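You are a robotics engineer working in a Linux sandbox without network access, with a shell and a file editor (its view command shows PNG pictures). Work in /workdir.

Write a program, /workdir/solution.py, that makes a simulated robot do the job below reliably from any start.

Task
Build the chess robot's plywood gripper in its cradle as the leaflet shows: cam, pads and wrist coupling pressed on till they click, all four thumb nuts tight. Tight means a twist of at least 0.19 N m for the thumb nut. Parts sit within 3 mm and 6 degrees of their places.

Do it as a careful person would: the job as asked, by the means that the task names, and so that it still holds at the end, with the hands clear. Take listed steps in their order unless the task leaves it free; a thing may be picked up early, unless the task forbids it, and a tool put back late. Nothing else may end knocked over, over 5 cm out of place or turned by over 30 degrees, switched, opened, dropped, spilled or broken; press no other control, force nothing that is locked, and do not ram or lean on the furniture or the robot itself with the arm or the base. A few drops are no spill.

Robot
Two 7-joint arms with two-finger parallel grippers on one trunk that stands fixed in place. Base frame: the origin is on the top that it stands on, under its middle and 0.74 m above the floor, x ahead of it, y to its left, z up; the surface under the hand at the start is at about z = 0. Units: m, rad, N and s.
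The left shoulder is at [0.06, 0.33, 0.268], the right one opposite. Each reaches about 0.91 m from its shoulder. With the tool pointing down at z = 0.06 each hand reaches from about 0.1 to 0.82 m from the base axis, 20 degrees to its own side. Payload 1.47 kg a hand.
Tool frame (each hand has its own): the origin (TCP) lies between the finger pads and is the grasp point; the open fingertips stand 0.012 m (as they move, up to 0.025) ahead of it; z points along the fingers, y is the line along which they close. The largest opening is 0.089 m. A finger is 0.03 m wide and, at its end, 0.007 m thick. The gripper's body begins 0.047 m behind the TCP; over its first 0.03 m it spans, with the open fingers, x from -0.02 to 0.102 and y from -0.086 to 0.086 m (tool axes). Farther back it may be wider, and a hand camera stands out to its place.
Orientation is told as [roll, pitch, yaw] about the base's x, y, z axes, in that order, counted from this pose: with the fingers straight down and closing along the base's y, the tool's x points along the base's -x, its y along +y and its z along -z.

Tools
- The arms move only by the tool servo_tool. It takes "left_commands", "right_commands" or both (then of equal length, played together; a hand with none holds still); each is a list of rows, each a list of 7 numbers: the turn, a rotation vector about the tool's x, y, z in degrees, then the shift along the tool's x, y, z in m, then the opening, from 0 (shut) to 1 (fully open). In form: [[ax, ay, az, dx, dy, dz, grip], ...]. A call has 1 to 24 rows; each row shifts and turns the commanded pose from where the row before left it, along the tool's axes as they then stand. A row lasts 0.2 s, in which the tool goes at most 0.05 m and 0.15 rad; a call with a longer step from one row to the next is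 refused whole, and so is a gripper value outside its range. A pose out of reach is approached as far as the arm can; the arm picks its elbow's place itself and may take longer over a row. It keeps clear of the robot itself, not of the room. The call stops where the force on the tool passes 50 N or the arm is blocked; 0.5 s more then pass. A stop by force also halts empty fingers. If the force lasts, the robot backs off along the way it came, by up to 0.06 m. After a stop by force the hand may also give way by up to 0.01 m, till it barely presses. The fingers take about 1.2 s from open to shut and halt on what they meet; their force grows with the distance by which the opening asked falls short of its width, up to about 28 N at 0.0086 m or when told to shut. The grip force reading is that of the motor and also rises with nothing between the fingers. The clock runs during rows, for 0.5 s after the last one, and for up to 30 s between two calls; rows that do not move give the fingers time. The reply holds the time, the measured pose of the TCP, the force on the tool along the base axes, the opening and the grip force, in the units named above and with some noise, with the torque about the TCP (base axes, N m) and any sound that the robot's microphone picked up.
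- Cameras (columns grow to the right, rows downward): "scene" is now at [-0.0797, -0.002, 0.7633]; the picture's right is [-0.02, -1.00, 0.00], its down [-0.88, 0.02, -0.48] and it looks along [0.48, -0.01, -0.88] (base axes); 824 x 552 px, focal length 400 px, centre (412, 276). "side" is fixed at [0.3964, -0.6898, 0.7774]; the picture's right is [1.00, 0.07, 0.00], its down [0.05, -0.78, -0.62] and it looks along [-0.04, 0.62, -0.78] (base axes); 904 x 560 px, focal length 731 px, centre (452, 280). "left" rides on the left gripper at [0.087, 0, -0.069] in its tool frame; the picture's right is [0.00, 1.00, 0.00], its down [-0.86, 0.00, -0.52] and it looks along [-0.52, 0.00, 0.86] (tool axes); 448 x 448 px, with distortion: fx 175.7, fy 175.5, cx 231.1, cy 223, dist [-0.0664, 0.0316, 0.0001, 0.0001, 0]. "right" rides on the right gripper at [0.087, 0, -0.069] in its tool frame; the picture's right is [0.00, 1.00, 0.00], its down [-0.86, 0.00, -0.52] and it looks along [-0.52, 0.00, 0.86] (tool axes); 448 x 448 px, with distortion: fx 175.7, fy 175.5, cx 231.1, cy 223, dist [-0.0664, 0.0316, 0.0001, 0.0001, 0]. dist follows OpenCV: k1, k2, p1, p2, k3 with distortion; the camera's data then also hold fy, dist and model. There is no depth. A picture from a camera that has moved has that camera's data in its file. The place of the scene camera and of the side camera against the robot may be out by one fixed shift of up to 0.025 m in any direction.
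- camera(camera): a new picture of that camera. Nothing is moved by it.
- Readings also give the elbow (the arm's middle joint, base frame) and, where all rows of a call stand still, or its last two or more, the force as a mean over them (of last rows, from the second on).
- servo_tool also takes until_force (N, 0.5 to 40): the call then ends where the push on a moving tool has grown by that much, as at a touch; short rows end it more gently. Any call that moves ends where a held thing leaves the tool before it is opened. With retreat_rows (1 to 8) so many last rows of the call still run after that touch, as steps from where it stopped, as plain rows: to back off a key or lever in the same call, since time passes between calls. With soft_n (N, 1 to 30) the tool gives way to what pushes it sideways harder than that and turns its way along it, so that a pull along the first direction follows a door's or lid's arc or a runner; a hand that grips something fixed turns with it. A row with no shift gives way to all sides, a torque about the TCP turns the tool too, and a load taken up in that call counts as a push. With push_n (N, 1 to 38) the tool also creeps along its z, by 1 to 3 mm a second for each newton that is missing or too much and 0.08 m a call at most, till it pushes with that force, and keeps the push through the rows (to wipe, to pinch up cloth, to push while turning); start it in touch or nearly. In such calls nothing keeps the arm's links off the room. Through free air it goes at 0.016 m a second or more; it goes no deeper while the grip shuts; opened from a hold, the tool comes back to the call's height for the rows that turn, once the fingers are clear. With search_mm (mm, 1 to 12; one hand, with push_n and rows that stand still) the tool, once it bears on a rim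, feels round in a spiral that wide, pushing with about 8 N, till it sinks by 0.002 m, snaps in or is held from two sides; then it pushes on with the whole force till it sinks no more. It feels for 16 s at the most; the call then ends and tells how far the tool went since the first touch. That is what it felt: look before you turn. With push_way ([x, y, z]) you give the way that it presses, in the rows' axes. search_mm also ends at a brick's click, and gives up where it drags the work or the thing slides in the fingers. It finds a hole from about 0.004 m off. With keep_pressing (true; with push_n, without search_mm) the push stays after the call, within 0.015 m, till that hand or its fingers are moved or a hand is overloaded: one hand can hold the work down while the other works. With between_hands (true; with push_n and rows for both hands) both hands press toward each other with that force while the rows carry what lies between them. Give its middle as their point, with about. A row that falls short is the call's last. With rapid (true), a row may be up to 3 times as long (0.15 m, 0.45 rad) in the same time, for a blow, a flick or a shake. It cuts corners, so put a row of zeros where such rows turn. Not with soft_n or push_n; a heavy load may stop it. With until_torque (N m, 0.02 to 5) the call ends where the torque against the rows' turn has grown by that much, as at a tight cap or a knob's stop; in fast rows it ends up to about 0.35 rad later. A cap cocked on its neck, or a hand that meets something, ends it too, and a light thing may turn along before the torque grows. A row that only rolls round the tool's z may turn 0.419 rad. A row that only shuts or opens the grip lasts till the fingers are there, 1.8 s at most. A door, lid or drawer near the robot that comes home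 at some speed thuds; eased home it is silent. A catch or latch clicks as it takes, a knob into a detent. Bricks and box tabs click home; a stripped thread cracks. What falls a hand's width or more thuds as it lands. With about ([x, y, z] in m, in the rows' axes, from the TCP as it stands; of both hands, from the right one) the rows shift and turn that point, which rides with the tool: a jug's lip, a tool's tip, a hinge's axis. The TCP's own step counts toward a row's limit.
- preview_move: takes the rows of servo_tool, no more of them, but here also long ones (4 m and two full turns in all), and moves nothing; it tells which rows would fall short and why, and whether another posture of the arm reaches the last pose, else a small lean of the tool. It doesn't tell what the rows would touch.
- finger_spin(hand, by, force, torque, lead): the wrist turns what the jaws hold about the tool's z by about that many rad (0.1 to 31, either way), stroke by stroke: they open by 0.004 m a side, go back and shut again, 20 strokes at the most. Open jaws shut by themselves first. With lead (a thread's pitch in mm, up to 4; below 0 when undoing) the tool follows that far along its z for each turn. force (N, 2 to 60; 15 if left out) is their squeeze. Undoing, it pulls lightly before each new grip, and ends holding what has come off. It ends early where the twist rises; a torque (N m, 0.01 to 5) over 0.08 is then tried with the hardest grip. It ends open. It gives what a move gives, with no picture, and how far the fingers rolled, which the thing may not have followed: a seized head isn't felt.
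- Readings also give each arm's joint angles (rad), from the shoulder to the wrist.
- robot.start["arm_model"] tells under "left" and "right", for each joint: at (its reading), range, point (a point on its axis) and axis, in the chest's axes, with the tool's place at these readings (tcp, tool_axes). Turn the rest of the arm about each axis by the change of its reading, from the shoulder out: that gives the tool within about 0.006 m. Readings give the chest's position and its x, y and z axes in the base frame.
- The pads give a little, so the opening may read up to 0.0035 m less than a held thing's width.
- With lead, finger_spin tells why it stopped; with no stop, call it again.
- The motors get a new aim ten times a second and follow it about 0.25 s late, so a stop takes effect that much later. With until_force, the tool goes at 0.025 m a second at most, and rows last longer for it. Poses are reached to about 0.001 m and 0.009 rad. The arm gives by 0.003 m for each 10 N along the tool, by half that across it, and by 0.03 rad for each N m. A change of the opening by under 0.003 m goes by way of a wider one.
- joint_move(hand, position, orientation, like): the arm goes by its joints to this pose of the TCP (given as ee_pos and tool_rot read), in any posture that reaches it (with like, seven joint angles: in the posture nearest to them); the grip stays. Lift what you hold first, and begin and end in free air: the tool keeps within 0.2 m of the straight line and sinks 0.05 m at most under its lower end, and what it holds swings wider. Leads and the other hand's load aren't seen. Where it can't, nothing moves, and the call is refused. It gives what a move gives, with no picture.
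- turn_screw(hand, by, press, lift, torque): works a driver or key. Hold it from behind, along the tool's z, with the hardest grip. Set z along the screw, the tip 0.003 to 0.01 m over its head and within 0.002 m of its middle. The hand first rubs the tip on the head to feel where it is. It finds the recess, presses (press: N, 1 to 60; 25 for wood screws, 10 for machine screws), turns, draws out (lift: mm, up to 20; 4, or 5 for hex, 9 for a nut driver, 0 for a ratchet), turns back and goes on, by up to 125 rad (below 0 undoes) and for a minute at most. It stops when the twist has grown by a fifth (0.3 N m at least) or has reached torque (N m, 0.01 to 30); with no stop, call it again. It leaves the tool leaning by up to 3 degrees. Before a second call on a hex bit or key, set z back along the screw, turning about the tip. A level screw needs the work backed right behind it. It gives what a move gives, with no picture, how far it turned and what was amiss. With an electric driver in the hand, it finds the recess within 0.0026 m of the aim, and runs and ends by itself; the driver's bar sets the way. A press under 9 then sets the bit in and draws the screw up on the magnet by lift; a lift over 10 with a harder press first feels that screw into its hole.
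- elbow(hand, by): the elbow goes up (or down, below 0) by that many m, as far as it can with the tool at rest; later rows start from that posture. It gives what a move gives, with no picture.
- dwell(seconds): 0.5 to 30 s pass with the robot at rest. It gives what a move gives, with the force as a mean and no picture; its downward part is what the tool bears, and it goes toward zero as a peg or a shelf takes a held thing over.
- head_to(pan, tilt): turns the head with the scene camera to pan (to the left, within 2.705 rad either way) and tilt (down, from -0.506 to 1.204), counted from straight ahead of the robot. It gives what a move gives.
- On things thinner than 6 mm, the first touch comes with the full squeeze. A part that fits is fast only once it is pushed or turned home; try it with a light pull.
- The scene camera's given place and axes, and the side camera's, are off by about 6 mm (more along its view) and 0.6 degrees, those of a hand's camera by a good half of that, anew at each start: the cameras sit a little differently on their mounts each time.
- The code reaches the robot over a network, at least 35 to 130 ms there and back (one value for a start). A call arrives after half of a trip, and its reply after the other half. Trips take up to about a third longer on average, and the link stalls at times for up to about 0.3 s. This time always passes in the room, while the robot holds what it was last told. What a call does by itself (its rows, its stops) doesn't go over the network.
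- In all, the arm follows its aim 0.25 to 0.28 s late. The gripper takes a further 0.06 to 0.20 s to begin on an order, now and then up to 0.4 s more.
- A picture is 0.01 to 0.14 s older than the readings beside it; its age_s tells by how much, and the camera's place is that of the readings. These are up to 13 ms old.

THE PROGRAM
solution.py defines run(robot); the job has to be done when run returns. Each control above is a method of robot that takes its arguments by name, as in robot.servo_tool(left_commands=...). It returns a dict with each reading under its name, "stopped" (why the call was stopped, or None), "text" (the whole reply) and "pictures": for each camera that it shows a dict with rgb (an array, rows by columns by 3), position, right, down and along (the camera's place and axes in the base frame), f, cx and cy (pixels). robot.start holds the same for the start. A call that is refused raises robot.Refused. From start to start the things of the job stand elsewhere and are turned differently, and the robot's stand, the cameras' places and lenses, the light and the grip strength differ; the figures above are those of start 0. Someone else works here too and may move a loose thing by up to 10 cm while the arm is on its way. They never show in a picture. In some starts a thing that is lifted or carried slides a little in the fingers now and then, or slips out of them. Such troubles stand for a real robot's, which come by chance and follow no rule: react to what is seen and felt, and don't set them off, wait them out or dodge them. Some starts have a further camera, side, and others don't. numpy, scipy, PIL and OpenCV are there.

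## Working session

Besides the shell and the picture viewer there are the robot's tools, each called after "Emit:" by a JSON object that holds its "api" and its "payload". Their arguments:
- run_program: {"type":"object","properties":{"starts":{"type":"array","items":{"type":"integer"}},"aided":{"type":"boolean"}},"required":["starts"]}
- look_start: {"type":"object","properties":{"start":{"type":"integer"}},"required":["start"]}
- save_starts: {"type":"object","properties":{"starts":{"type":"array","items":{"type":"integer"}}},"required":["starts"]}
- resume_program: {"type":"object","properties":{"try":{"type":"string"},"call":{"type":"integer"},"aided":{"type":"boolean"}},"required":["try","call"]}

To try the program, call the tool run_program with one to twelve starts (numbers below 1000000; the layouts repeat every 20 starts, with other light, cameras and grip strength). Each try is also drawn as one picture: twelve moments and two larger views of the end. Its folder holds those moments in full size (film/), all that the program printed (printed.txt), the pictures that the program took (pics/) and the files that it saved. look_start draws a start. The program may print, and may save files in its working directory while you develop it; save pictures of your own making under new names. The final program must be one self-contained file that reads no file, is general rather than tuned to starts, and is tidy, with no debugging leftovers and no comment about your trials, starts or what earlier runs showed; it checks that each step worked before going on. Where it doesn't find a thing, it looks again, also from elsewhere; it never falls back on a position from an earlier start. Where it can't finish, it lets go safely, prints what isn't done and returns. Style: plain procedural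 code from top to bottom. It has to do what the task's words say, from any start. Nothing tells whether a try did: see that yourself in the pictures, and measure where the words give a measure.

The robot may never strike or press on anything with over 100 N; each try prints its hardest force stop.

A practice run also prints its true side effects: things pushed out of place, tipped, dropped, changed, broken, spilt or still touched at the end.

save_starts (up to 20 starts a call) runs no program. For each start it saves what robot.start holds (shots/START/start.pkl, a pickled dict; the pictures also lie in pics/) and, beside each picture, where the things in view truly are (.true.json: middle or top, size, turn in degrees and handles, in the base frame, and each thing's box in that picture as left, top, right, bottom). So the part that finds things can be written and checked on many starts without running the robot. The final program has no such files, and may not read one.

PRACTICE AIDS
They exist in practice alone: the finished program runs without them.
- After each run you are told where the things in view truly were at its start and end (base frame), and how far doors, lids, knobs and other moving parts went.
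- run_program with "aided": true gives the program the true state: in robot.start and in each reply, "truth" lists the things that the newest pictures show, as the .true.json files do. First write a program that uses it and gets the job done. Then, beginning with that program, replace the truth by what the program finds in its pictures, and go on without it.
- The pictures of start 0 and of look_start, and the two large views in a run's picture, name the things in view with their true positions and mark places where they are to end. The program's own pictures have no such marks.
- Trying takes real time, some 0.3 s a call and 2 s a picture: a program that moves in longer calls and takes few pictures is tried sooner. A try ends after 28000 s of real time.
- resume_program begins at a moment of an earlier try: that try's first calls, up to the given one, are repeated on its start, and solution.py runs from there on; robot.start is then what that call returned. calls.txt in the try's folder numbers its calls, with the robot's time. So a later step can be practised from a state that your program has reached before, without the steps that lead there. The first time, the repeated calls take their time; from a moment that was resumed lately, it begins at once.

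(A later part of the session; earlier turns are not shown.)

```bash
cd /workdir/dev; cat p7_find.py
```

```text
# ---------------------------------------------------------------- finding the parts

VOXEL = 3 * MM
FLAT = np.array([3 * MM, 3 * MM, 0.1 * MM, 1e-5, 1e-5, 0.1])  # how freely a fit may shift and turn a pose
FREE = np.array([3 * MM, 3 * MM, 2 * MM, 0.2, 0.2, 0.2])
ON_SIDE, ON_END, OVER = turn([np.pi / 2, 0, 0]), turn([0, np.pi / 2, 0]), turn([np.pi, 0, 0])
RESTS = {  # the ways in which each kind can lie on a flat surface, besides upright
    "servo": [ON_SIDE, ON_SIDE.T, ON_END, ON_END.T], "bush": [ON_SIDE], "collar": [ON_SIDE], "pad": [ON_SIDE],
    "spacer": [ON_SIDE], "nut": [ON_SIDE, OVER], "coupling": [ON_SIDE],
}
PALE = ("white", "grey")
FAMILIES = {("orange",): ["coupling"], ("red",): ["pad"], ("blue",): ["servo"], ("brass",): ["bush"],
            ("wood",): ["cover", "left finger", "right finger", "bush"], PALE: ["cam", "spacer", "nut", "collar", "servo"]}
TINTS = {kind: colours for colours, kinds in FAMILIES.items() for kind in kinds}
TINTS.update(servo=("blue", *PALE), nut=("grey",), collar=("grey",), bush=("brass", "wood"), plate=("wood",))
CLICKING = ("cam", "pad", "coupling")
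REVERSIBLE = ("cam", "collar", "pad", "spacer", "coupling")
ROUND = ("bush", "collar", "pad", "spacer", "nut", "coupling")
LABEL = grid((0.002, -0.004, 0.025), (0.014, 0.004, 0.025), 0.004)
COUNT = {"bush": 2, "collar": 2, "pad": 2, "spacer": 4, "nut": 4}


@functools.cache
def inner_points(kind):
    """Points spread through a part, and the number of voxels that it fills."""
    corners = SHAPES[kind]["corners"]
    points = np.random.default_rng(0).uniform(corners.min(0), corners.max(0), (4000, 3))
    points = points[depth_outside(SHAPES[kind]["solids"], points) < 0]
    return points, len(points) / 4000 * np.prod(np.ptp(corners, axis=0) / VOXEL)


def top_points(kind, pose):
    """Points of a part's upper surface, away from its rims and holes."""
    shape, points = SHAPES[kind], inner_points(kind)[0]
    points = points[(depth_outside(shape["solids"], points) < -1.2 * MM) & (depth_outside(shape["marks"], points) > MM)]
    points = points + 1.5 * MM * pose[2, :3]
    return apply(pose, points[depth_outside(shape["solids"], points + MM * pose[2, :3]) > 0][:100])


def placed(points, axes, positions):
    return points @ np.swapaxes(axes, -1, -2) + positions[..., None, :]


def resting(kind, axes, positions):
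    """The positions raised or lowered till the part touches mat or table."""
    rim = SHAPES[kind]["point"][~SHAPES[kind]["outline_only"]]
    rim = placed(rim[::len(rim) // 140 * 2 + 1], axes, positions)
    return positions + UP * (floor_height(rim) - rim[..., 2]).max(-1)[..., None]


def middle_of(thing):
    return apply(thing["pose"], SHAPES[thing["kind"]]["middle"])


def is_upright(thing):
    return tilt_of(thing["pose"]) < np.radians(3)


def best_filling(kind, rest, seed, volume, corner, upright=None):
    """The pose that best fills the volume about the seed, and its worth; given an upright guess, a leaning pose."""
    random = np.random.default_rng(0)
    shape, points, size_in_voxels = SHAPES[kind], inner_points(kind)[0][:130], inner_points(kind)[1]
    count = 1500 if "finger" in kind or upright is not None else 400
    axes = Rotation.from_rotvec(np.outer(random.uniform(-np.pi, np.pi, count), UP)).as_matrix() @ rest
    positions = seed - placed(points[random.integers(len(points), size=(count, 1))], axes, np.zeros(3))[:, 0]
    if upright is not None:
        axes[::2], positions[::2] = upright[:3, :3], upright[:3, 3]
        middles = positions + axes @ shape["middle"]
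        axes = axes @ Rotation.from_rotvec(random.normal(0, [0.6, 0.2 if "finger" in kind else 0.6, 0], (count, 3))).as_matrix()
        positions = middles - axes @ shape["middle"]
    for size in (8, 6, 4, 3, 2, 1.5, 1, 0):
        positions = resting(kind, axes, positions)
        cells = np.rint((placed(points, axes, positions) - corner) / VOXEL).astype(int)
        worth = size_in_voxels * volume.take(np.ravel_multi_index(cells.T, volume.shape, mode="clip")).mean(0)
        parents = np.repeat(np.argsort(-worth)[:20], 12)
        noise = random.normal(0, size * MM / 2, (len(parents), 6)) * (np.arange(len(parents)) % 12 > 0)[:, None]
        middles = (positions + axes @ shape["middle"])[parents] + noise[:, :3]
        turns = noise[:, 3:] / shape["radius"] * (UP if upright is None else 1)
        axes = Rotation.from_rotvec(turns).as_matrix() @ axes[parents]
        positions = middles - axes @ shape["middle"]
    return frame(positions[0], axes[0]), worth.max()


def best_views(views, point, count=7):
    """The nearest views that show the point."""
    showing = [view for view in views if clear_pixels(view, project(view, point))]
    return sorted(showing, key=lambda view: np.linalg.norm(view["told"][:3, 3] - point))[:count]


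def blockers_near(point, without=None):
    near = [(SHAPES[t["kind"]]["solids"], t["pose"]) for t in THINGS
            if t is not without and np.linalg.norm(middle_of(t) - point) < SHAPES[t["kind"]]["radius"] + 0.1]
    return [(CRADLE["solids"], ROOM["base"]), *near]


def turned_over(kind, pose):
    return pose @ frame(SHAPES[kind]["middle"], OVER) @ frame(-SHAPES[kind]["middle"])


def head_toward(thing, way):
    """Takes that end of a part with like ends for its top which points more this way."""
    if thing["kind"] in REVERSIBLE and thing["pose"][:3, 2] @ way < 0:
        thing["pose"] = turned_over(thing["kind"], thing["pose"])


def look_alikes(kind, pose, leaning, views):
    """Poses that fill much the same space; the servo's are told apart by its label."""
    if kind == "servo":
        turns = [turn([roll * np.pi / 2, 0, 0]) @ spin(yaw) for roll in range(4 if leaning else 1) for yaw in (0, np.pi)]
        poses = [pose @ frame([0, 0, 12 * MM], axes) @ frame([0, 0, -12 * MM]) for axes in turns]
        return [max(poses, key=lambda alike: np.mean([share_of(colours, views, apply(alike, LABEL))
                                                      for colours in (PALE, ["white"])]))]
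    if kind in ("nut", "bush") and (leaning or abs(pose[2, 2]) < 0.5):
        return [pose, turned_over(kind, pose)]
    return [turned_over(kind, pose) if kind in REVERSIBLE and pose[2, 2] < 0 else pose]


def levelled(kind, pose):
    """A nearly upright pose set square on its floor."""
    floors = floor_height(apply(pose, SHAPES[kind]["corners"]))
    axes = ROOM["base"][:3, :3] if kind in ROUND else aligning(pose[:3, 2], UP) @ pose[:3, :3]
    position = apply(pose, SHAPES[kind]["middle"]) - axes @ SHAPES[kind]["middle"]
    return frame([*position[:2], floors[np.argmin(np.abs(floors - pose[2, 3]))]], axes)


def certainty(kind, pose, views, blockers):
    """How well edges and colour bear a pose out.  A spacer mirrors the ground, so lying it shows mainly by colour."""
    edges = agreement(SHAPES[kind], pose, views, blockers)
    top = top_points(kind, pose)
    tint = share_of(TINTS[kind], views, top).mean() / max(0.4, share_of(COLOURS, views, top).mean())
    floating = abs(resting(kind, pose[:3, :3], pose[:3, 3])[2] - pose[2, 3])
    if kind == "spacer" and tilt_of(pose) > 0.5:
        edges, tint = edges + 0.2, 1.8 * tint - 0.85
    inside = apply(pose, inner_points(kind)[0][:60])
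    if np.mean(over_trays(inside)) > 0.7:
        return 0.0
    overlap = max(np.mean(depth_outside(solids, apply(inverse(other), inside)) < 0) for solids, other in blockers)
    return edges * np.clip((tint - 0.35) / 0.35, 0, 1) - 0.02 * max(0, floating / MM - 1.5) - overlap


def polished(thing, rivals, views, blockers):
    """The thing in the best pose that fits lead to from leaning poses near its own and its rivals'."""
    random, kind = np.random.default_rng(0), thing["kind"]
    middle = SHAPES[kind]["middle"]
    for number in range(50):
        start = thing if number % 2 else rivals[number // 2 % len(rivals)]
        axes = start["pose"][:3, :3] @ turn(random.normal(0, [0.35, 0.1, 0.05] if "finger" in kind else 0.3, 3))
        position = resting(kind, axes, middle_of(start) - axes @ middle + random.normal(0, 1.5 * MM, 3))
        pose = random.choice(look_alikes(kind, frame(position, axes), True, views))
        pose = fit(SHAPES[kind], pose, views, FREE, (5, 4, 3, 2, 1.5, 1.5), blockers)
        sure = certainty(kind, pose, views, blockers)
        if sure > thing["sure"] + (0.01 if thing["leaning"] else 0.06):
            thing = {**thing, "pose": pose, "sure": sure, "leaning": True}
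        if number > 14 and thing["sure"] > 0.48:
            break
    return thing


def identify(kinds, seed, views):
    """The part and pose that best explain the pictures about a seed, or None."""
    reach = 0.15 if TINTS[kinds[0]] == ("wood",) else 0.05
    corner = np.array([*(seed[:2] - reach), VOXEL / 2])
    shares = votes(best_views(views, seed, 10), grid(corner, [*(seed[:2] + reach), max(0.07, floor_height(seed) + 0.05)], VOXEL))
    views, blockers = best_views(views, seed), blockers_near(seed)
    guesses = []
    for kind in kinds:
        volume = np.minimum(2 * sum(shares[COLOURS.index(colour)] for colour in TINTS[kind]) - shares.sum(0), 0.7)
        fillings = [best_filling(kind, rest, seed, volume, corner) for rest in [np.eye(3), *RESTS.get(kind, [])]]
        fillings.append(best_filling(kind, np.eye(3), seed, volume, corner, fillings[0][0]))
        for number, (pose, worth) in enumerate(fillings):
            leaning = number == len(fillings) - 1
            guesses += [(kind, alike, leaning, worth) for alike in look_alikes(kind, pose, leaning, views)]
    most = max(1.0, *(guess[3] for guess in guesses))
    guesses = [guess for guess in guesses if guess[3] > min(0.5 * most, 0.3 * inner_points(guess[0])[1])]
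    if "spacer" in kinds and seed[2] - floor_height(seed) > 0.035:
        guesses.append(("spacer", frame([*seed[:2], floor_height(seed)]), False, most))
    found = []
    for kind, pose, leaning, worth in guesses:
        reaches = (9, 7, 4, 3, 2, 1.5) if kind == "cover" else (4, 3, 2, 1.5, 1.5)
        pose = fit(SHAPES[kind], pose, views, FREE if leaning else FLAT, reaches, blockers)
        sure = certainty(kind, pose, views, blockers)
        found.append((sure + 0.2 * worth / most - 0.05 * leaning, worth / inner_points(kind)[1],
                      {"kind": kind, "pose": pose, "sure": sure, "leaning": leaning}))
    DEBUG(seed, found, most)
    _, filled, thing = max(found, key=lambda entry: entry[0], default=(0, 0, None))
    if filled > 0.25 and 0.1 < thing["sure"] < 0.56:
        thing = polished(thing, [rival for *_, rival in found if rival["kind"] == thing["kind"]], views, blockers)
    if thing and is_upright(thing):
        thing["pose"] = fit(SHAPES[thing["kind"]], levelled(thing["kind"], thing["pose"]), views, FLAT, (2, 1.5), blockers)
    return thing


def missing(kind, sure=0.0):
    return COUNT.get(kind, 1) - sum(thing["kind"] == kind and thing["sure"] >= sure for thing in THINGS)


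def explain_thing(views, thing):
    explain(views, SHAPES[thing["kind"]], thing["pose"], [*TINTS[thing["kind"]], *PALE])


def is_taken(point):
    return any(depth_outside(shape["solids"], apply(inverse(pose), point)) < 2 * MM for shape, pose in obstacles())


def find_seeds(views, low, high, top):
    """For each family of colours, the spots over the table that most views show in it, the clearest first."""
    step = 4 * MM
    layer = grid([*low, 2 * MM], [*high, 2 * MM], step)[:, :, 0]
    levels = [layer + UP * step * level for level in range(round(top / step))]
    shares = np.stack([votes(views, points) * (points[..., 2] > floor_height(points)) for points in levels], -1)
    seeds = {}
    for colours in FAMILIES:
        share = sum(shares[COLOURS.index(colour)] for colour in colours)
        strength = ndimage.gaussian_filter(share, 1.3 if colours == ("wood",) else 0.8)
        peaks = np.argwhere((strength > 0.33) & (strength == ndimage.maximum_filter(strength, 5)))
        seeds[colours] = layer[0, 0] + step * peaks[np.argsort(-strength[tuple(peaks.T)])]
    return seeds


def is_borne_out(thing, views):
    """False where a loose thing is in doubt, or where views near it do not show it."""
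    middle = middle_of(thing)
    near = [view for view in best_views(views, middle) if np.linalg.norm(view["told"][:3, 3] - middle) < 0.24]
    return "step" in thing or thing["sure"] > 0 and (
        len(near) < 3 or certainty(thing["kind"], thing["pose"], near, blockers_near(middle, thing)) > 0.25)


def is_phantom(thing):
    """Whether a doubtful find lies where a close look for its like has already been in vain."""
    return thing["sure"] < 0.5 and any(kind == thing["kind"] and np.linalg.norm(middle_of(thing) - point) < 0.015
                                       for kind, point in ROOM["bare"])


def off_the_mat(point):
    """The way from the mat to a point beside it, which is the way in which things topple from its edge."""
    local = apply(inverse(ROOM["base"]), point)
    return ROOM["base"][:3, :3] @ unit(local - np.clip(local, [-0.19, -0.37, -1], [0.09, 0.37, 1]))


def name_seeds(views, seeds, wanted, least, centre):
    """Adds the parts of the wanted kinds that the views show about the seeds with at least this certainty."""
    for colours in FAMILIES:
        for seed in seeds[colours][:60]:
            kinds = [kind for kind in FAMILIES[colours] if wanted(kind)]
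            if kinds and not is_taken(seed) and share_of(colours, views, seed) > 0.4:
                thing = identify(kinds, seed, views)
                if thing and thing["sure"] > least and not is_phantom(thing):
                    thing["close"] = centre is not None and np.linalg.norm(middle_of(thing)[:2] - centre[:2]) < 0.05
                    head_toward(thing, UP + off_the_mat(middle_of(thing)))
                    THINGS.append(thing)
                    LOG("found", thing["kind"], pp(thing["pose"]), "tilt", round(np.degrees(tilt_of(thing["pose"]))), round(thing["sure"], 2))
                    explain_thing(views, thing)


def find_parts(views, centre=None):
    """Brings the known things up to date with the views, about one point or all over the table."""
    low, high = ROOM["base"][:2, 3] + [[-0.31, -0.424], [0.23, 0.48]]
    if centre is not None:
        low, high = np.maximum(low, centre[:2] - 0.13), np.minimum(high, centre[:2] + 0.13)
    sort_colours(views)
    map_relief()
    THINGS[:] = [thing for thing in THINGS if is_borne_out(thing, views)]
    explain(views, CRADLE, ROOM["base"], ["wood", *PALE])
    explain(views, TRAY_RIM, ROOM["base"], PALE)
    explain(views, LETTERING, ROOM["base"], PALE)
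    explain(views, TRAYS, ROOM["base"], ["orange", "red", "brass", "blue", "wood"])
    for name in ("leaflet", "trunk"):
        explain(views, *ROOM["fixed"][name], COLOURS[1:])
    for thing in THINGS:
        explain_thing(views, thing)
    name_seeds(views, find_seeds(views, low, high, 0.072),
               lambda kind: missing(kind, 0.45 if kind == "servo" else 0.6) > 0, 0.3, centre)
    THINGS.sort(key=lambda thing: -thing["sure"])
    for number in reversed(range(len(THINGS))):
        if missing(THINGS[number]["kind"]) < 0:
            DEBUG(None, [THINGS[number]], 0)
            del THINGS[number]


def search_assembly():
    """Looks for lost parts on and among the built ones."""
    centre = apply(ROOM["base"], [-0.025, 0, 0.04])
    views = views_round(centre, 0.21)
    sort_colours(views)
    map_relief()
    explain(views, CRADLE, ROOM["base"], ["wood"])
    for thing in THINGS:
        explain(views, SHAPES[thing["kind"]], thing["pose"], TINTS[thing["kind"]])
    LOG("search assembly", [view.get("n") for view in views])
    seeds = find_seeds(views, centre[:2] - [0.115, 0.085], centre[:2] + [0.115, 0.085], 0.11)
    name_seeds(views, seeds, lambda kind: missing(kind) > 0, 0.4, centre)
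    for thing in THINGS:
        if "step" not in thing and np.linalg.norm(middle_of(thing) - centre) < 0.12:
            thing["close"] = True


def views_round(target, distance):
    tools = [viewpoint(target, distance, np.radians(yaw), np.radians(lean), row)
             for yaw, lean, row in ((0, -12, 200), (75, -12, 200), (145, 0, 130), (215, -12, 200), (290, -12, 200))]
    return views_from(max(hands_in_turn(), key=lambda hand: sum(can_go(hand, tool, WIDEST) for tool in tools)), tools)


def look_round(thing):
    """Finds a loose thing anew in close views from all sides: there, nearby, or straight under where it was held."""
    map_relief()
    middle = middle_of(thing)
    target = np.clip(middle, [0.1, -0.6, 0.02], [0.7, 0.6, max(0.03, floor_height(middle) + 0.01)])
    views = views_round(target, 0.19)
    thing["sure"] = 0
    LOG("look round", thing["kind"], target, [view.get("n") for view in views])
    find_parts(views, target)
    alike = [other for other in THINGS if other["kind"] == thing["kind"] and "step" not in other
             and gap_xy(other["pose"], thing["pose"]) < 0.03]
    for other in alike:
        head_toward(other, thing["pose"][:3, 2] + (0 if thing["kind"] in CLICKING else UP))
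    if not alike and not thing["close"]:
        ROOM["bare"].append((thing["kind"], middle))
    if missing(thing["kind"]) > 0:
        drops = [frame(-drop * thing["pose"][2, :3]) for drop in np.arange(0, thing["pose"][2, 3] + MM, 4 * MM)]
        thing.update(sure=refit(thing, views, FREE, drops), close=True, moved=False)
        if thing["sure"] > 0.52:
            THINGS.append(thing)


def search_table(shift):
    find_parts([view for hand in hands_in_turn() for view in survey_views(hand, shift)])


def refit(thing, views, spread, offsets=(np.eye(4),)):
    """Fits a known thing again from its pose and from these offsets to it; tells how well the best fit agrees."""
    shape, blockers = SHAPES[thing["kind"]], blockers_near(middle_of(thing), thing)
    poses = [fit(shape, thing["pose"] @ offset, views, spread, blockers=blockers) for offset in offsets]
    scores = [agreement(shape, pose, views, blockers) for pose in poses]
    LOG("refit", thing["kind"], pp(inverse(thing["pose"]) @ poses[np.argmax(scores)]), round(agreement(shape, thing["pose"], views, blockers), 2), round(max(scores), 2), views[0].get("n"))
    thing["pose"] = poses[np.argmax(scores)]
    return max(scores)
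```

```bash
cd /workdir/dev; cat p8_grip.py
```

```text
# ---------------------------------------------------------------- gripping, and standing parts upright

ALONG, ACROSS = np.eye(3)[:2]
ANY_WAY = range(0, 360, 15)
FITTING = {  # the grip with which an upright part is fitted: x and height of the fingertips, width (mm), yaws (degrees)
    "servo": (-8, 11, 20, (0, 180)), "cam": (0, 2, 28, (0, 180)), "bush": (0, 16, 20, ANY_WAY),
    "left finger": (0, 2, 34, (0, 180, 18, 162, -18, -162)), "right finger": (0, 2, 34, (0, 180, 18, 162, -18, -162)),
    "collar": (0, 2, 20, ANY_WAY), "pad": (0, 3, 18, ANY_WAY), "spacer": (0, 39.5, 14, ANY_WAY),
    "cover": (0, 9, 14, ANY_WAY), "nut": (0, 3, 26, ANY_WAY), "coupling": (0, 3, 36, ANY_WAY),
}
ALIKE_AFTER = {"servo": 360, "left finger": 360, "right finger": 360, "cam": 180, "cover": 90}  # degrees
FINGER_HOLDS = [((0, 0, z), ACROSS, 34) for z in (6, 9)] + [((x, 0, 8), axis, width) for x in (-33, 33)
                                                            for axis, width in ((ACROSS, 14), (UP, 12))]
HOLDS = {  # where else the pads can close: point (mm), axis (None for any that crosses the bore), width (mm)
    "servo": [((0, 0, 13), ACROSS, 20), ((0, 0, 13), ALONG, 40), ((8, 0, 12), UP, 24)],
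    "cam": [((0, 0, 7), ACROSS, 28), ((0, 0, 7), ALONG, 44)],
    "bush": [((0, 0, z), None, 20) for z in (10, 19)],
    "left finger": FINGER_HOLDS, "right finger": FINGER_HOLDS,
    "collar": [((0, 0, z), None, 20) for z in (3, 6)] + [((x, y, 4.5), UP, 9) for x, y in polygon(9.3, 8)],
    "pad": [((0, 0, z), None, 18) for z in (4, 10)] + [((x, y, 7), UP, 14) for x, y in polygon(7, 8)],
    "spacer": [((0, 0, z), None, 14) for z in (11, 24, 38)],
    "cover": [((0, 0, 17), None, 14)],
    "nut": [((0, 0, z), None, 26) for z in (4.7, 8, 11)] + [((x, y, 6.5), UP, 13) for x, y in polygon(4, 4)],
    "coupling": [((0, 0, z), None, 36) for z in (6, 12)],
}
SETTLES = {"spacer": (0, 0), "bush": (10, 2), "pad": (15, 3), "servo": (20, 3)}  # tilt (degrees) and drop (mm) they bear
SPARES = ((16 * MM, 3.5 * MM), (10 * MM, 2.5 * MM), (7 * MM, 1.2 * MM))  # spare opening, and room round the hand
WORK_ZONE = make_shape([box(-130, 75, -75, 75, 0, 80)], step=0.01)
LEANS = (-32, -24, -16, 0, 16, 32, 40, 48)
APPROACH = 0.047
NUDGE = 0.04


def clearance(tool, opening, without):
    """The hand's least gap to anything but one thing; the fingertips may come 2 mm nearer from above."""
    shape, pose = hand_at(opening), raised(tool, 2 * MM)
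    return min(gap_between(shape, pose, *obstacle) for obstacle in obstacles(without))


def hidden_share(thing, pose, tool):
    """How much of a part at this pose other things hide from the hand's camera."""
    points, eye = apply(pose, SHAPES[thing["kind"]]["point"][::5]), apply(tool, CAMERA)
    return np.mean(np.any([hidden(solids, apply(inverse(other), points), apply(inverse(other), eye))
                           for solids, other in blockers_near(pose[:3, 3], thing)], axis=0))


def over(tool):
    """The pose from which the open fingers slide down on both sides of a part."""
    return shifted(tool, APPROACH * unit(UP - tool[:3, 1] * tool[2, 1]))


def reaches(hand, tool, opening):
    return can_go(hand, over(tool), opening, 2 * MM, [tool])


def first_way(tools):
    """The first hand that gets down to one of these poses, and that pose."""
    for hand, tool in itertools.product(hands_in_turn(), tools):
        if posture(hand, [station_over(tool), over(tool), tool]) is not None:
            return hand, tool
    raise Trouble("neither arm reaches")


def plan_fitting(thing, seat):
    """Hand, grip, spare opening and turned seat with which an upright part goes straight to its place, or None."""
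    x, tip, width, yaws = FITTING[thing["kind"]]
    grips = {yaw: frame([x * MM, 0, tip * MM + tip_reach(width * MM)], tool_axes(np.radians(yaw))) for yaw in yaws}

    def best_yaws(pose, opening, margin):
        rooms = {yaw: clearance(pose @ grips[yaw], opening, thing) for yaw in yaws}
        return sorted((yaw for yaw in yaws if rooms[yaw] > margin), key=lambda yaw: -min(rooms[yaw] / MM, 4)
                      + 4 * hidden_share(thing, pose, pose @ grips[yaw]) + 0.1 * (pose @ grips[yaw])[0, 0])

    @functools.cache
    def in_reach(hand, yaw, seated):
        return reaches(hand, (seat if seated else thing["pose"]) @ grips[yaw], (width + 10) * MM)

    ends = best_yaws(seat, (width + 6) * MM, MM)
    for spare, margin in SPARES:
        starts = best_yaws(thing["pose"], width * MM + spare, margin)
        for hand, end, start in itertools.product(hands_in_turn(), ends, starts):
            if (end - start) % ALIKE_AFTER.get(thing["kind"], 1) == 0 and in_reach(hand, start, False) and in_reach(hand, end, True):
                return hand, grips[start], spare, seat @ frame(axes=spin(np.radians(end - start)))
    return None


def toward(source, target, angle):
    """A unit vector turned toward another, by the angle at most."""
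    vector = turn_of(aligning(source, target))
    return turn(unit(vector) * min(angle, np.linalg.norm(vector))) @ source


def closing_ways(pose, axis, width):
    """Pairs of an axis across the part and a direction near it along which the fingers may close."""
    skews = (0, 0.3, 0.55) if width < 15 * MM else (0, 0.3)
    if axis is None:
        level = unit(np.cross(pose[:3, 2], UP + 1e-3 * pose[:3, 0]))
        ways = [(way, way) for way in (turn(pose[:3, 2] * np.radians(angle)) @ level for angle in range(0, 360, 15))]
    else:
        ways = [(way, toward(way, unit(way * [1, 1, 0]), angle))
                for way in (pose[:3, :3] @ axis, -pose[:3, :3] @ axis) for angle in skews]
    return [(way, closing) for way, closing in ways if abs(closing[2]) < 0.6]


def releases(kind, in_tool, opening, upward):
    """Ways to let a held part go so that it stands, or else gets halfway or stays as it lay: cost, upward, drop."""
    bore, options = in_tool[:3, 2], []
    tilt, drop = SETTLES.get(kind, (30, 5))
    ends = [(bore, 0), (-bore, 15)] if kind in REVERSIBLE and kind not in CLICKING else [(bore, 0)]
    goals = [(end, left, detour) for end, detour in ends for left in np.radians([0, tilt / 2, tilt])]
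    if bore @ upward < -0.5:
        goals += [(side * unit(np.cross(bore, ACROSS)), 0, 20) for side in (1, -1)]
    for goal, left, detour in [*goals, (upward, 0, 40)]:
        up = toward(goal, -UP, left)
        fall = np.min(apply(in_tool, SHAPES[kind]["corners"]) @ up) - np.min(hand_at(opening)["corners"] @ up)
        fall = max(0, fall / MM + 1.5)
        if up[2] < -0.25 and fall <= drop:
            topple = np.linalg.norm(up - goal) * (2 + SHAPES[kind]["radius"] / (5 * MM))
            options.append((detour + topple + fall / 2 + (up[0] / 0.8) ** 4 + (up[1] / 0.4) ** 2, up, fall * MM))
    return options


def odd_grips(thing):
    """All grips with a way to let go, the soundest first: cost, tool pose, width, the part in the tool, upward, drop."""
    grips, pose = [], thing["pose"]
    depths = np.array([12, 9, 7, 5, 4, 3])
    for point, axis, width in HOLDS[thing["kind"]]:
        point, width = apply(pose, np.multiply(point, MM)), width * MM
        for (way, closing), lean in itertools.product(closing_ways(pose, axis, width), LEANS):
            down = unit(closing * closing[2] - UP)
            axes = np.stack([np.cross(closing, down), closing, down], 1) @ turn([0, np.radians(lean), 0])
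            squared = frame(point, aligning(way, closing)) @ frame(-point) @ pose
            for x in (0, 2.5, -2.5, 6, -6, 9, -9, 11.5, -11.5):
                positions = point - (np.outer(depths * MM, -UP) + [x * MM, 0, tip_reach(width)]) @ axes.T
                corners = placed(hand_at(width + 10 * MM)["corners"], axes, positions)
                for number in np.flatnonzero((corners[..., 2] - floor_height(corners)).min(1) > 0.8 * MM)[:1]:
                    tool = frame(positions[number], axes)
                    cost = (lean / 25) ** 2 + (x / 9) ** 2 + 12 / depths[number] + 3 * abs(closing[2]) + 20 * (1 - way @ closing)
                    options = releases(thing["kind"], inverse(tool) @ squared, width + 12 * MM, axes[2])
                    if options:
                        extra, up, drop = min(options, key=lambda option: option[0])
                        grips.append((cost + extra, tool, width, inverse(tool) @ squared, up, drop))
    return sorted(grips, key=lambda grip: grip[0])


def room_map(thing):
    """For the mat's points in steps of 4 mm, the distance to the next other thing, peg or rim."""
    points = grid((-0.2, -0.38, 0.004), (0.1, 0.38, 0.004), 4 * MM)[:, :, 0]
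    rim = np.minimum(0.15 - np.abs(points[..., 0] + 0.05), 0.38 - np.abs(points[..., 1]))
    others = [(WORK_ZONE, ROOM["base"]), *obstacles(thing, False)]
    return np.min([rim, *(depth_outside(shape["solids"], apply(inverse(pose) @ ROOM["base"], points))
                          for shape, pose in others)], axis=0)


def free_place(hand, thing, in_tool, width, up, drop, room):
    """A tool pose that puts a held part on a bare patch of the mat, or None."""
    shape, base, options = SHAPES[thing["kind"]], ROOM["base"], []
    spots = grid((-0.17, -0.34, 0), (0.07, 0.34, 0), 0.02).reshape(-1, 3)
    for yaw in np.radians(range(0, 360, 30)):
        turned = frame(axes=spin(yaw) @ aligning(up, UP))
        points = apply(turned @ in_tool, shape["corners"])
        shift = UP * drop - [*(points.min(0) + points.max(0))[:2] / 2, points[:, 2].min()]
        cells = np.rint(((points[::3] + shift + spots[:, None])[..., :2] + [0.2, 0.38]) / (4 * MM)).astype(int)
        gaps = room.take(np.ravel_multi_index(cells.T, room.shape, mode="clip")).min(0)
        costs = 0.12 * np.linalg.norm(spots - [-0.05, SIDE[hand] * 0.2, 0], axis=1) - np.minimum(gaps, 0.04)
        options += [(costs[number], base @ shifted(turned, spots[number] + shift))
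                    for number in np.argsort(costs)[:12:2] if gaps[number] > 8 * MM]
    for _, tool in sorted(options, key=lambda option: option[0]):
        if clearance(raised(tool, 4 * MM), width + 12 * MM, thing) > 5 * MM and reaches(hand, tool, width + 12 * MM):
            return tool
    return None


def plan_resettling(thing):
    """Hand, grip, width and spare opening to take a part as it lies, and how and where to set it down, or None."""
    room, hopeless = room_map(thing), set()
    options = [(grip[0] + 4 * number, *SPARES[number], *grip[1:]) for grip in odd_grips(thing) for number in range(3)]
    for _, spare, margin, tool, width, in_tool, up, drop in sorted(options, key=lambda option: option[0]):
        if (clearance(tool, width + spare, thing) > min(margin, 2.5 * MM) and is_clear(hand_at(width + spare), over(tool), 2 * MM)
                and gap_between(hand_at(width + spare), tool, SHAPES[thing["kind"]], thing["pose"]) > 1.5 * MM):
            for hand in hands_in_turn():
                likeness = (hand, *np.rint(tool[:3, 1:3] / 0.25).flat, *np.rint(up / 0.25))
                if likeness not in hopeless and reaches(hand, tool, width + spare):
                    place = free_place(hand, thing, in_tool, width, up, drop, room)
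                    if place is not None:
                        return hand, inverse(thing["pose"]) @ tool, width, spare, in_tool, place, drop
                hopeless.add(likeness)
    return None


def nudges(thing):
    """Strokes of the shut fingers that push a part toward open space, the best first: first pose and shift."""
    shape, middle, options = SHAPES[thing["kind"]], middle_of(thing), []
    points = apply(thing["pose"], shape["point"]) - middle * [1, 1, 0]
    heights = np.linspace(points[:, 2].min() + 4 * MM, points[:, 2].max() - 3 * MM, 4)
    for way in np.c_[polygon(1, 24), np.zeros(24)]:
        path, side = [shifted(thing["pose"], way * NUDGE * share + UP * 2 * MM) for share in (0.2, 0.5, 1)], np.cross(UP, way)
        if all(is_clear(shape, pose, -MM, thing) for pose in path):
            room = min(0.04, *(gap_between(shape, path[-1], *obstacle) for obstacle in obstacles(thing, False)))
            rear = np.min(points[np.abs(points @ side) < 0.02] @ way)
            for quarter, aside, height in itertools.product(range(4), (0, 5 * MM, -5 * MM), heights):
                spot = middle + way * (rear - (18, 10)[quarter % 2] * MM) + side * aside
                tool = frame([*spot[:2], height + tip_reach(0)], tool_axes(heading(way) + quarter * np.pi / 2))
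                options.append((room - 0.3 * (height + abs(aside)), tool, way * NUDGE))
    return [option[1:] for option in sorted(options, key=lambda option: -option[0])]


def shows_colour(view, thing):
    """Whether one picture shows the part's colour where its top should be."""
    sort_colours([view])
    points = top_points(thing["kind"], thing["pose"])
    pixels = np.rint(project(view, points[in_sight(view, points, blockers_near(middle_of(thing), thing))])).astype(int)
    numbers = [COLOURS.index(colour) for colour in TINTS[thing["kind"]]]
    return len(pixels) < 4 or np.isin(view["colours"][pixels[:, 1], pixels[:, 0]], numbers).mean() > 0.3


def reach_down(hand, tool):
    """Slides the open fingers down to a pose; where they meet something, that place is kept off from then on."""
    nearly = shifted(tool, 0.3 * (tool_pose(hand) - tool)[:3, 3])
    unhindered = all(move(hand, goal, 4 * MM, within=2.5 * MM if goal is tool else 1, until_force=4)
                     for goal in (nearly, tool))
    if gap(tool_pose(hand), tool) > 3.5 * MM:
        if unhindered:
            raise out_of_reach(hand, tool)
        LOG("met", pp(inverse(tool) @ tool_pose(hand)), reading(hand, "contact_force"), extra())
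        half, tip = reading(hand, "opening") / MM / 2 + 4, tip_reach(reading(hand, "opening")) / MM
        ROOM["felt"].append((make_shape([box(-9, 9, y - 2, y + 2, tip, tip + 9) for y in (half, -half)]), tool_pose(hand)))
        raise Trouble("the fingers met something on their way down")


def pick(hand, thing, grip, width, spare):
    """Closes the fingers on a part, after a look that it still lies there."""
    seen = thing["pose"]
    go_to(hand, over(seen @ grip), [seen @ grip], width + spare)
    view = take_view(hand)
    thing["moved"] = True
    edges = refit(thing, [view], FLAT) if is_upright(thing) or "finger" in thing["kind"] else 1.0
    if edges < 0.25 or gap_xy(seen, thing["pose"]) > 3 * MM or not shows_colour(view, thing):
        raise Trouble(f"the {thing['kind']} is not where it was seen")
    reach_down(hand, thing["pose"] @ grip)
    opening = set_opening(hand, 0)
    LOG("closed", opening, width, pp(inverse(thing["pose"] @ grip) @ tool_pose(hand)))
    if abs(opening - width) > 6 * MM:
        set_opening(hand, width + spare)
        if opening < 3 * MM:
            ROOM["bare"].append((thing["kind"], middle_of(thing)))
        raise Trouble(f"the fingers missed the {thing['kind']}")
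    in_tool = inverse(grip)
    in_tool[[0, 2], 3] = (inverse(tool_pose(hand)) @ thing["pose"])[[0, 2], 3]
    ARM["held"] = {"hand": hand, "thing": thing, "width": opening, "in tool": in_tool, "lost": False,
                   "camera": inverse(view["tool"]) @ camera_pose(view)}


def lift(height=APPROACH):
    came_up = move_up(ARM["held"]["hand"], height)
    check_hold()
    if not came_up:
        raise Trouble(f"the {ARM['held']['thing']['kind']} does not come up")


def let_go(spare):
    ARM["held"]["thing"]["pose"] = held_pose()
    held, ARM["held"] = ARM["held"], None
    set_opening(held["hand"], held["width"] + spare)


def draw_back(hand):
    move(hand, over(tool_pose(hand)), rest=1)


def set_down(place, drop):
    """Lowers the held part on to the mat till it touches, and lets go."""
    hand = ARM["held"]["hand"]
    go_to(hand, raised(place, 0.03), [place])
    move(hand, raised(place, 0 if drop else -6 * MM), 3 * MM, until_force=3)
    LOG("set down", pp(inverse(place) @ tool_pose(hand)), extra())
    let_go(12 * MM)
    draw_back(hand)


def resettle(thing):
    """Takes a part that leans, lies or is hard to get at and stands it on a bare patch; False where no grip serves."""
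    plan = plan_resettling(thing)
    if plan is None:
        return False
    hand, grip, width, spare, in_tool, place, drop = plan
    LOG("resettle", thing["kind"], hand, "part", pp(thing["pose"]), "z", thing["pose"][:3, 2], "to", (place @ in_tool)[:3, 2], "tool", pp(thing["pose"] @ grip), "in tool", pp(in_tool), "place", pp(place), "drop", drop, spare)
    pick(hand, thing, grip, width, spare)
    ARM["held"]["in tool"] = in_tool
    lift()
    set_down(place, drop)
    return True


def nudge(thing):
    """Pushes a part that no grip can get at a little way; False where there is no room for that either."""
    for tool, stroke in nudges(thing):
        if all(is_clear(hand_at(0), shifted(tool, stroke * share), 1.2 * MM, thing) for share in (0, 0.5, 1)):
            for hand in hands_in_turn():
                if can_go(hand, over(tool), 0, 2 * MM, [tool, shifted(tool, stroke)]):
                    LOG("nudge", thing["kind"], hand, pp(thing["pose"]), pp(tool), stroke)
                    thing["moved"] = True
                    go_to(hand, over(tool), [tool], 0)
                    reach_down(hand, tool)
                    move(hand, shifted(tool, stroke), 3 * MM, until_force=4)
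                    draw_back(hand)
                    return True
    return False


def free_hands():
    """Sets down what a hand still holds, and lifts the hands off the work."""
    held = ARM["held"]
    if is_holding():
        lift(0.08)
        up = tool_pose(held["hand"])[2, :3]
        place = free_place(held["hand"], held["thing"], held["in tool"], held["width"], up, 0, room_map(held["thing"]))
        if place is None:
            raise Trouble(f"there is no room to set the {held['thing']['kind']} down")
        set_down(place, 0)
    elif held:
        held["thing"]["pose"], ARM["held"] = held_pose(), None
    for hand in ARM["at work"]:
        if tool_pose(hand)[2, 3] < 0.11:
            draw_back(hand)
```

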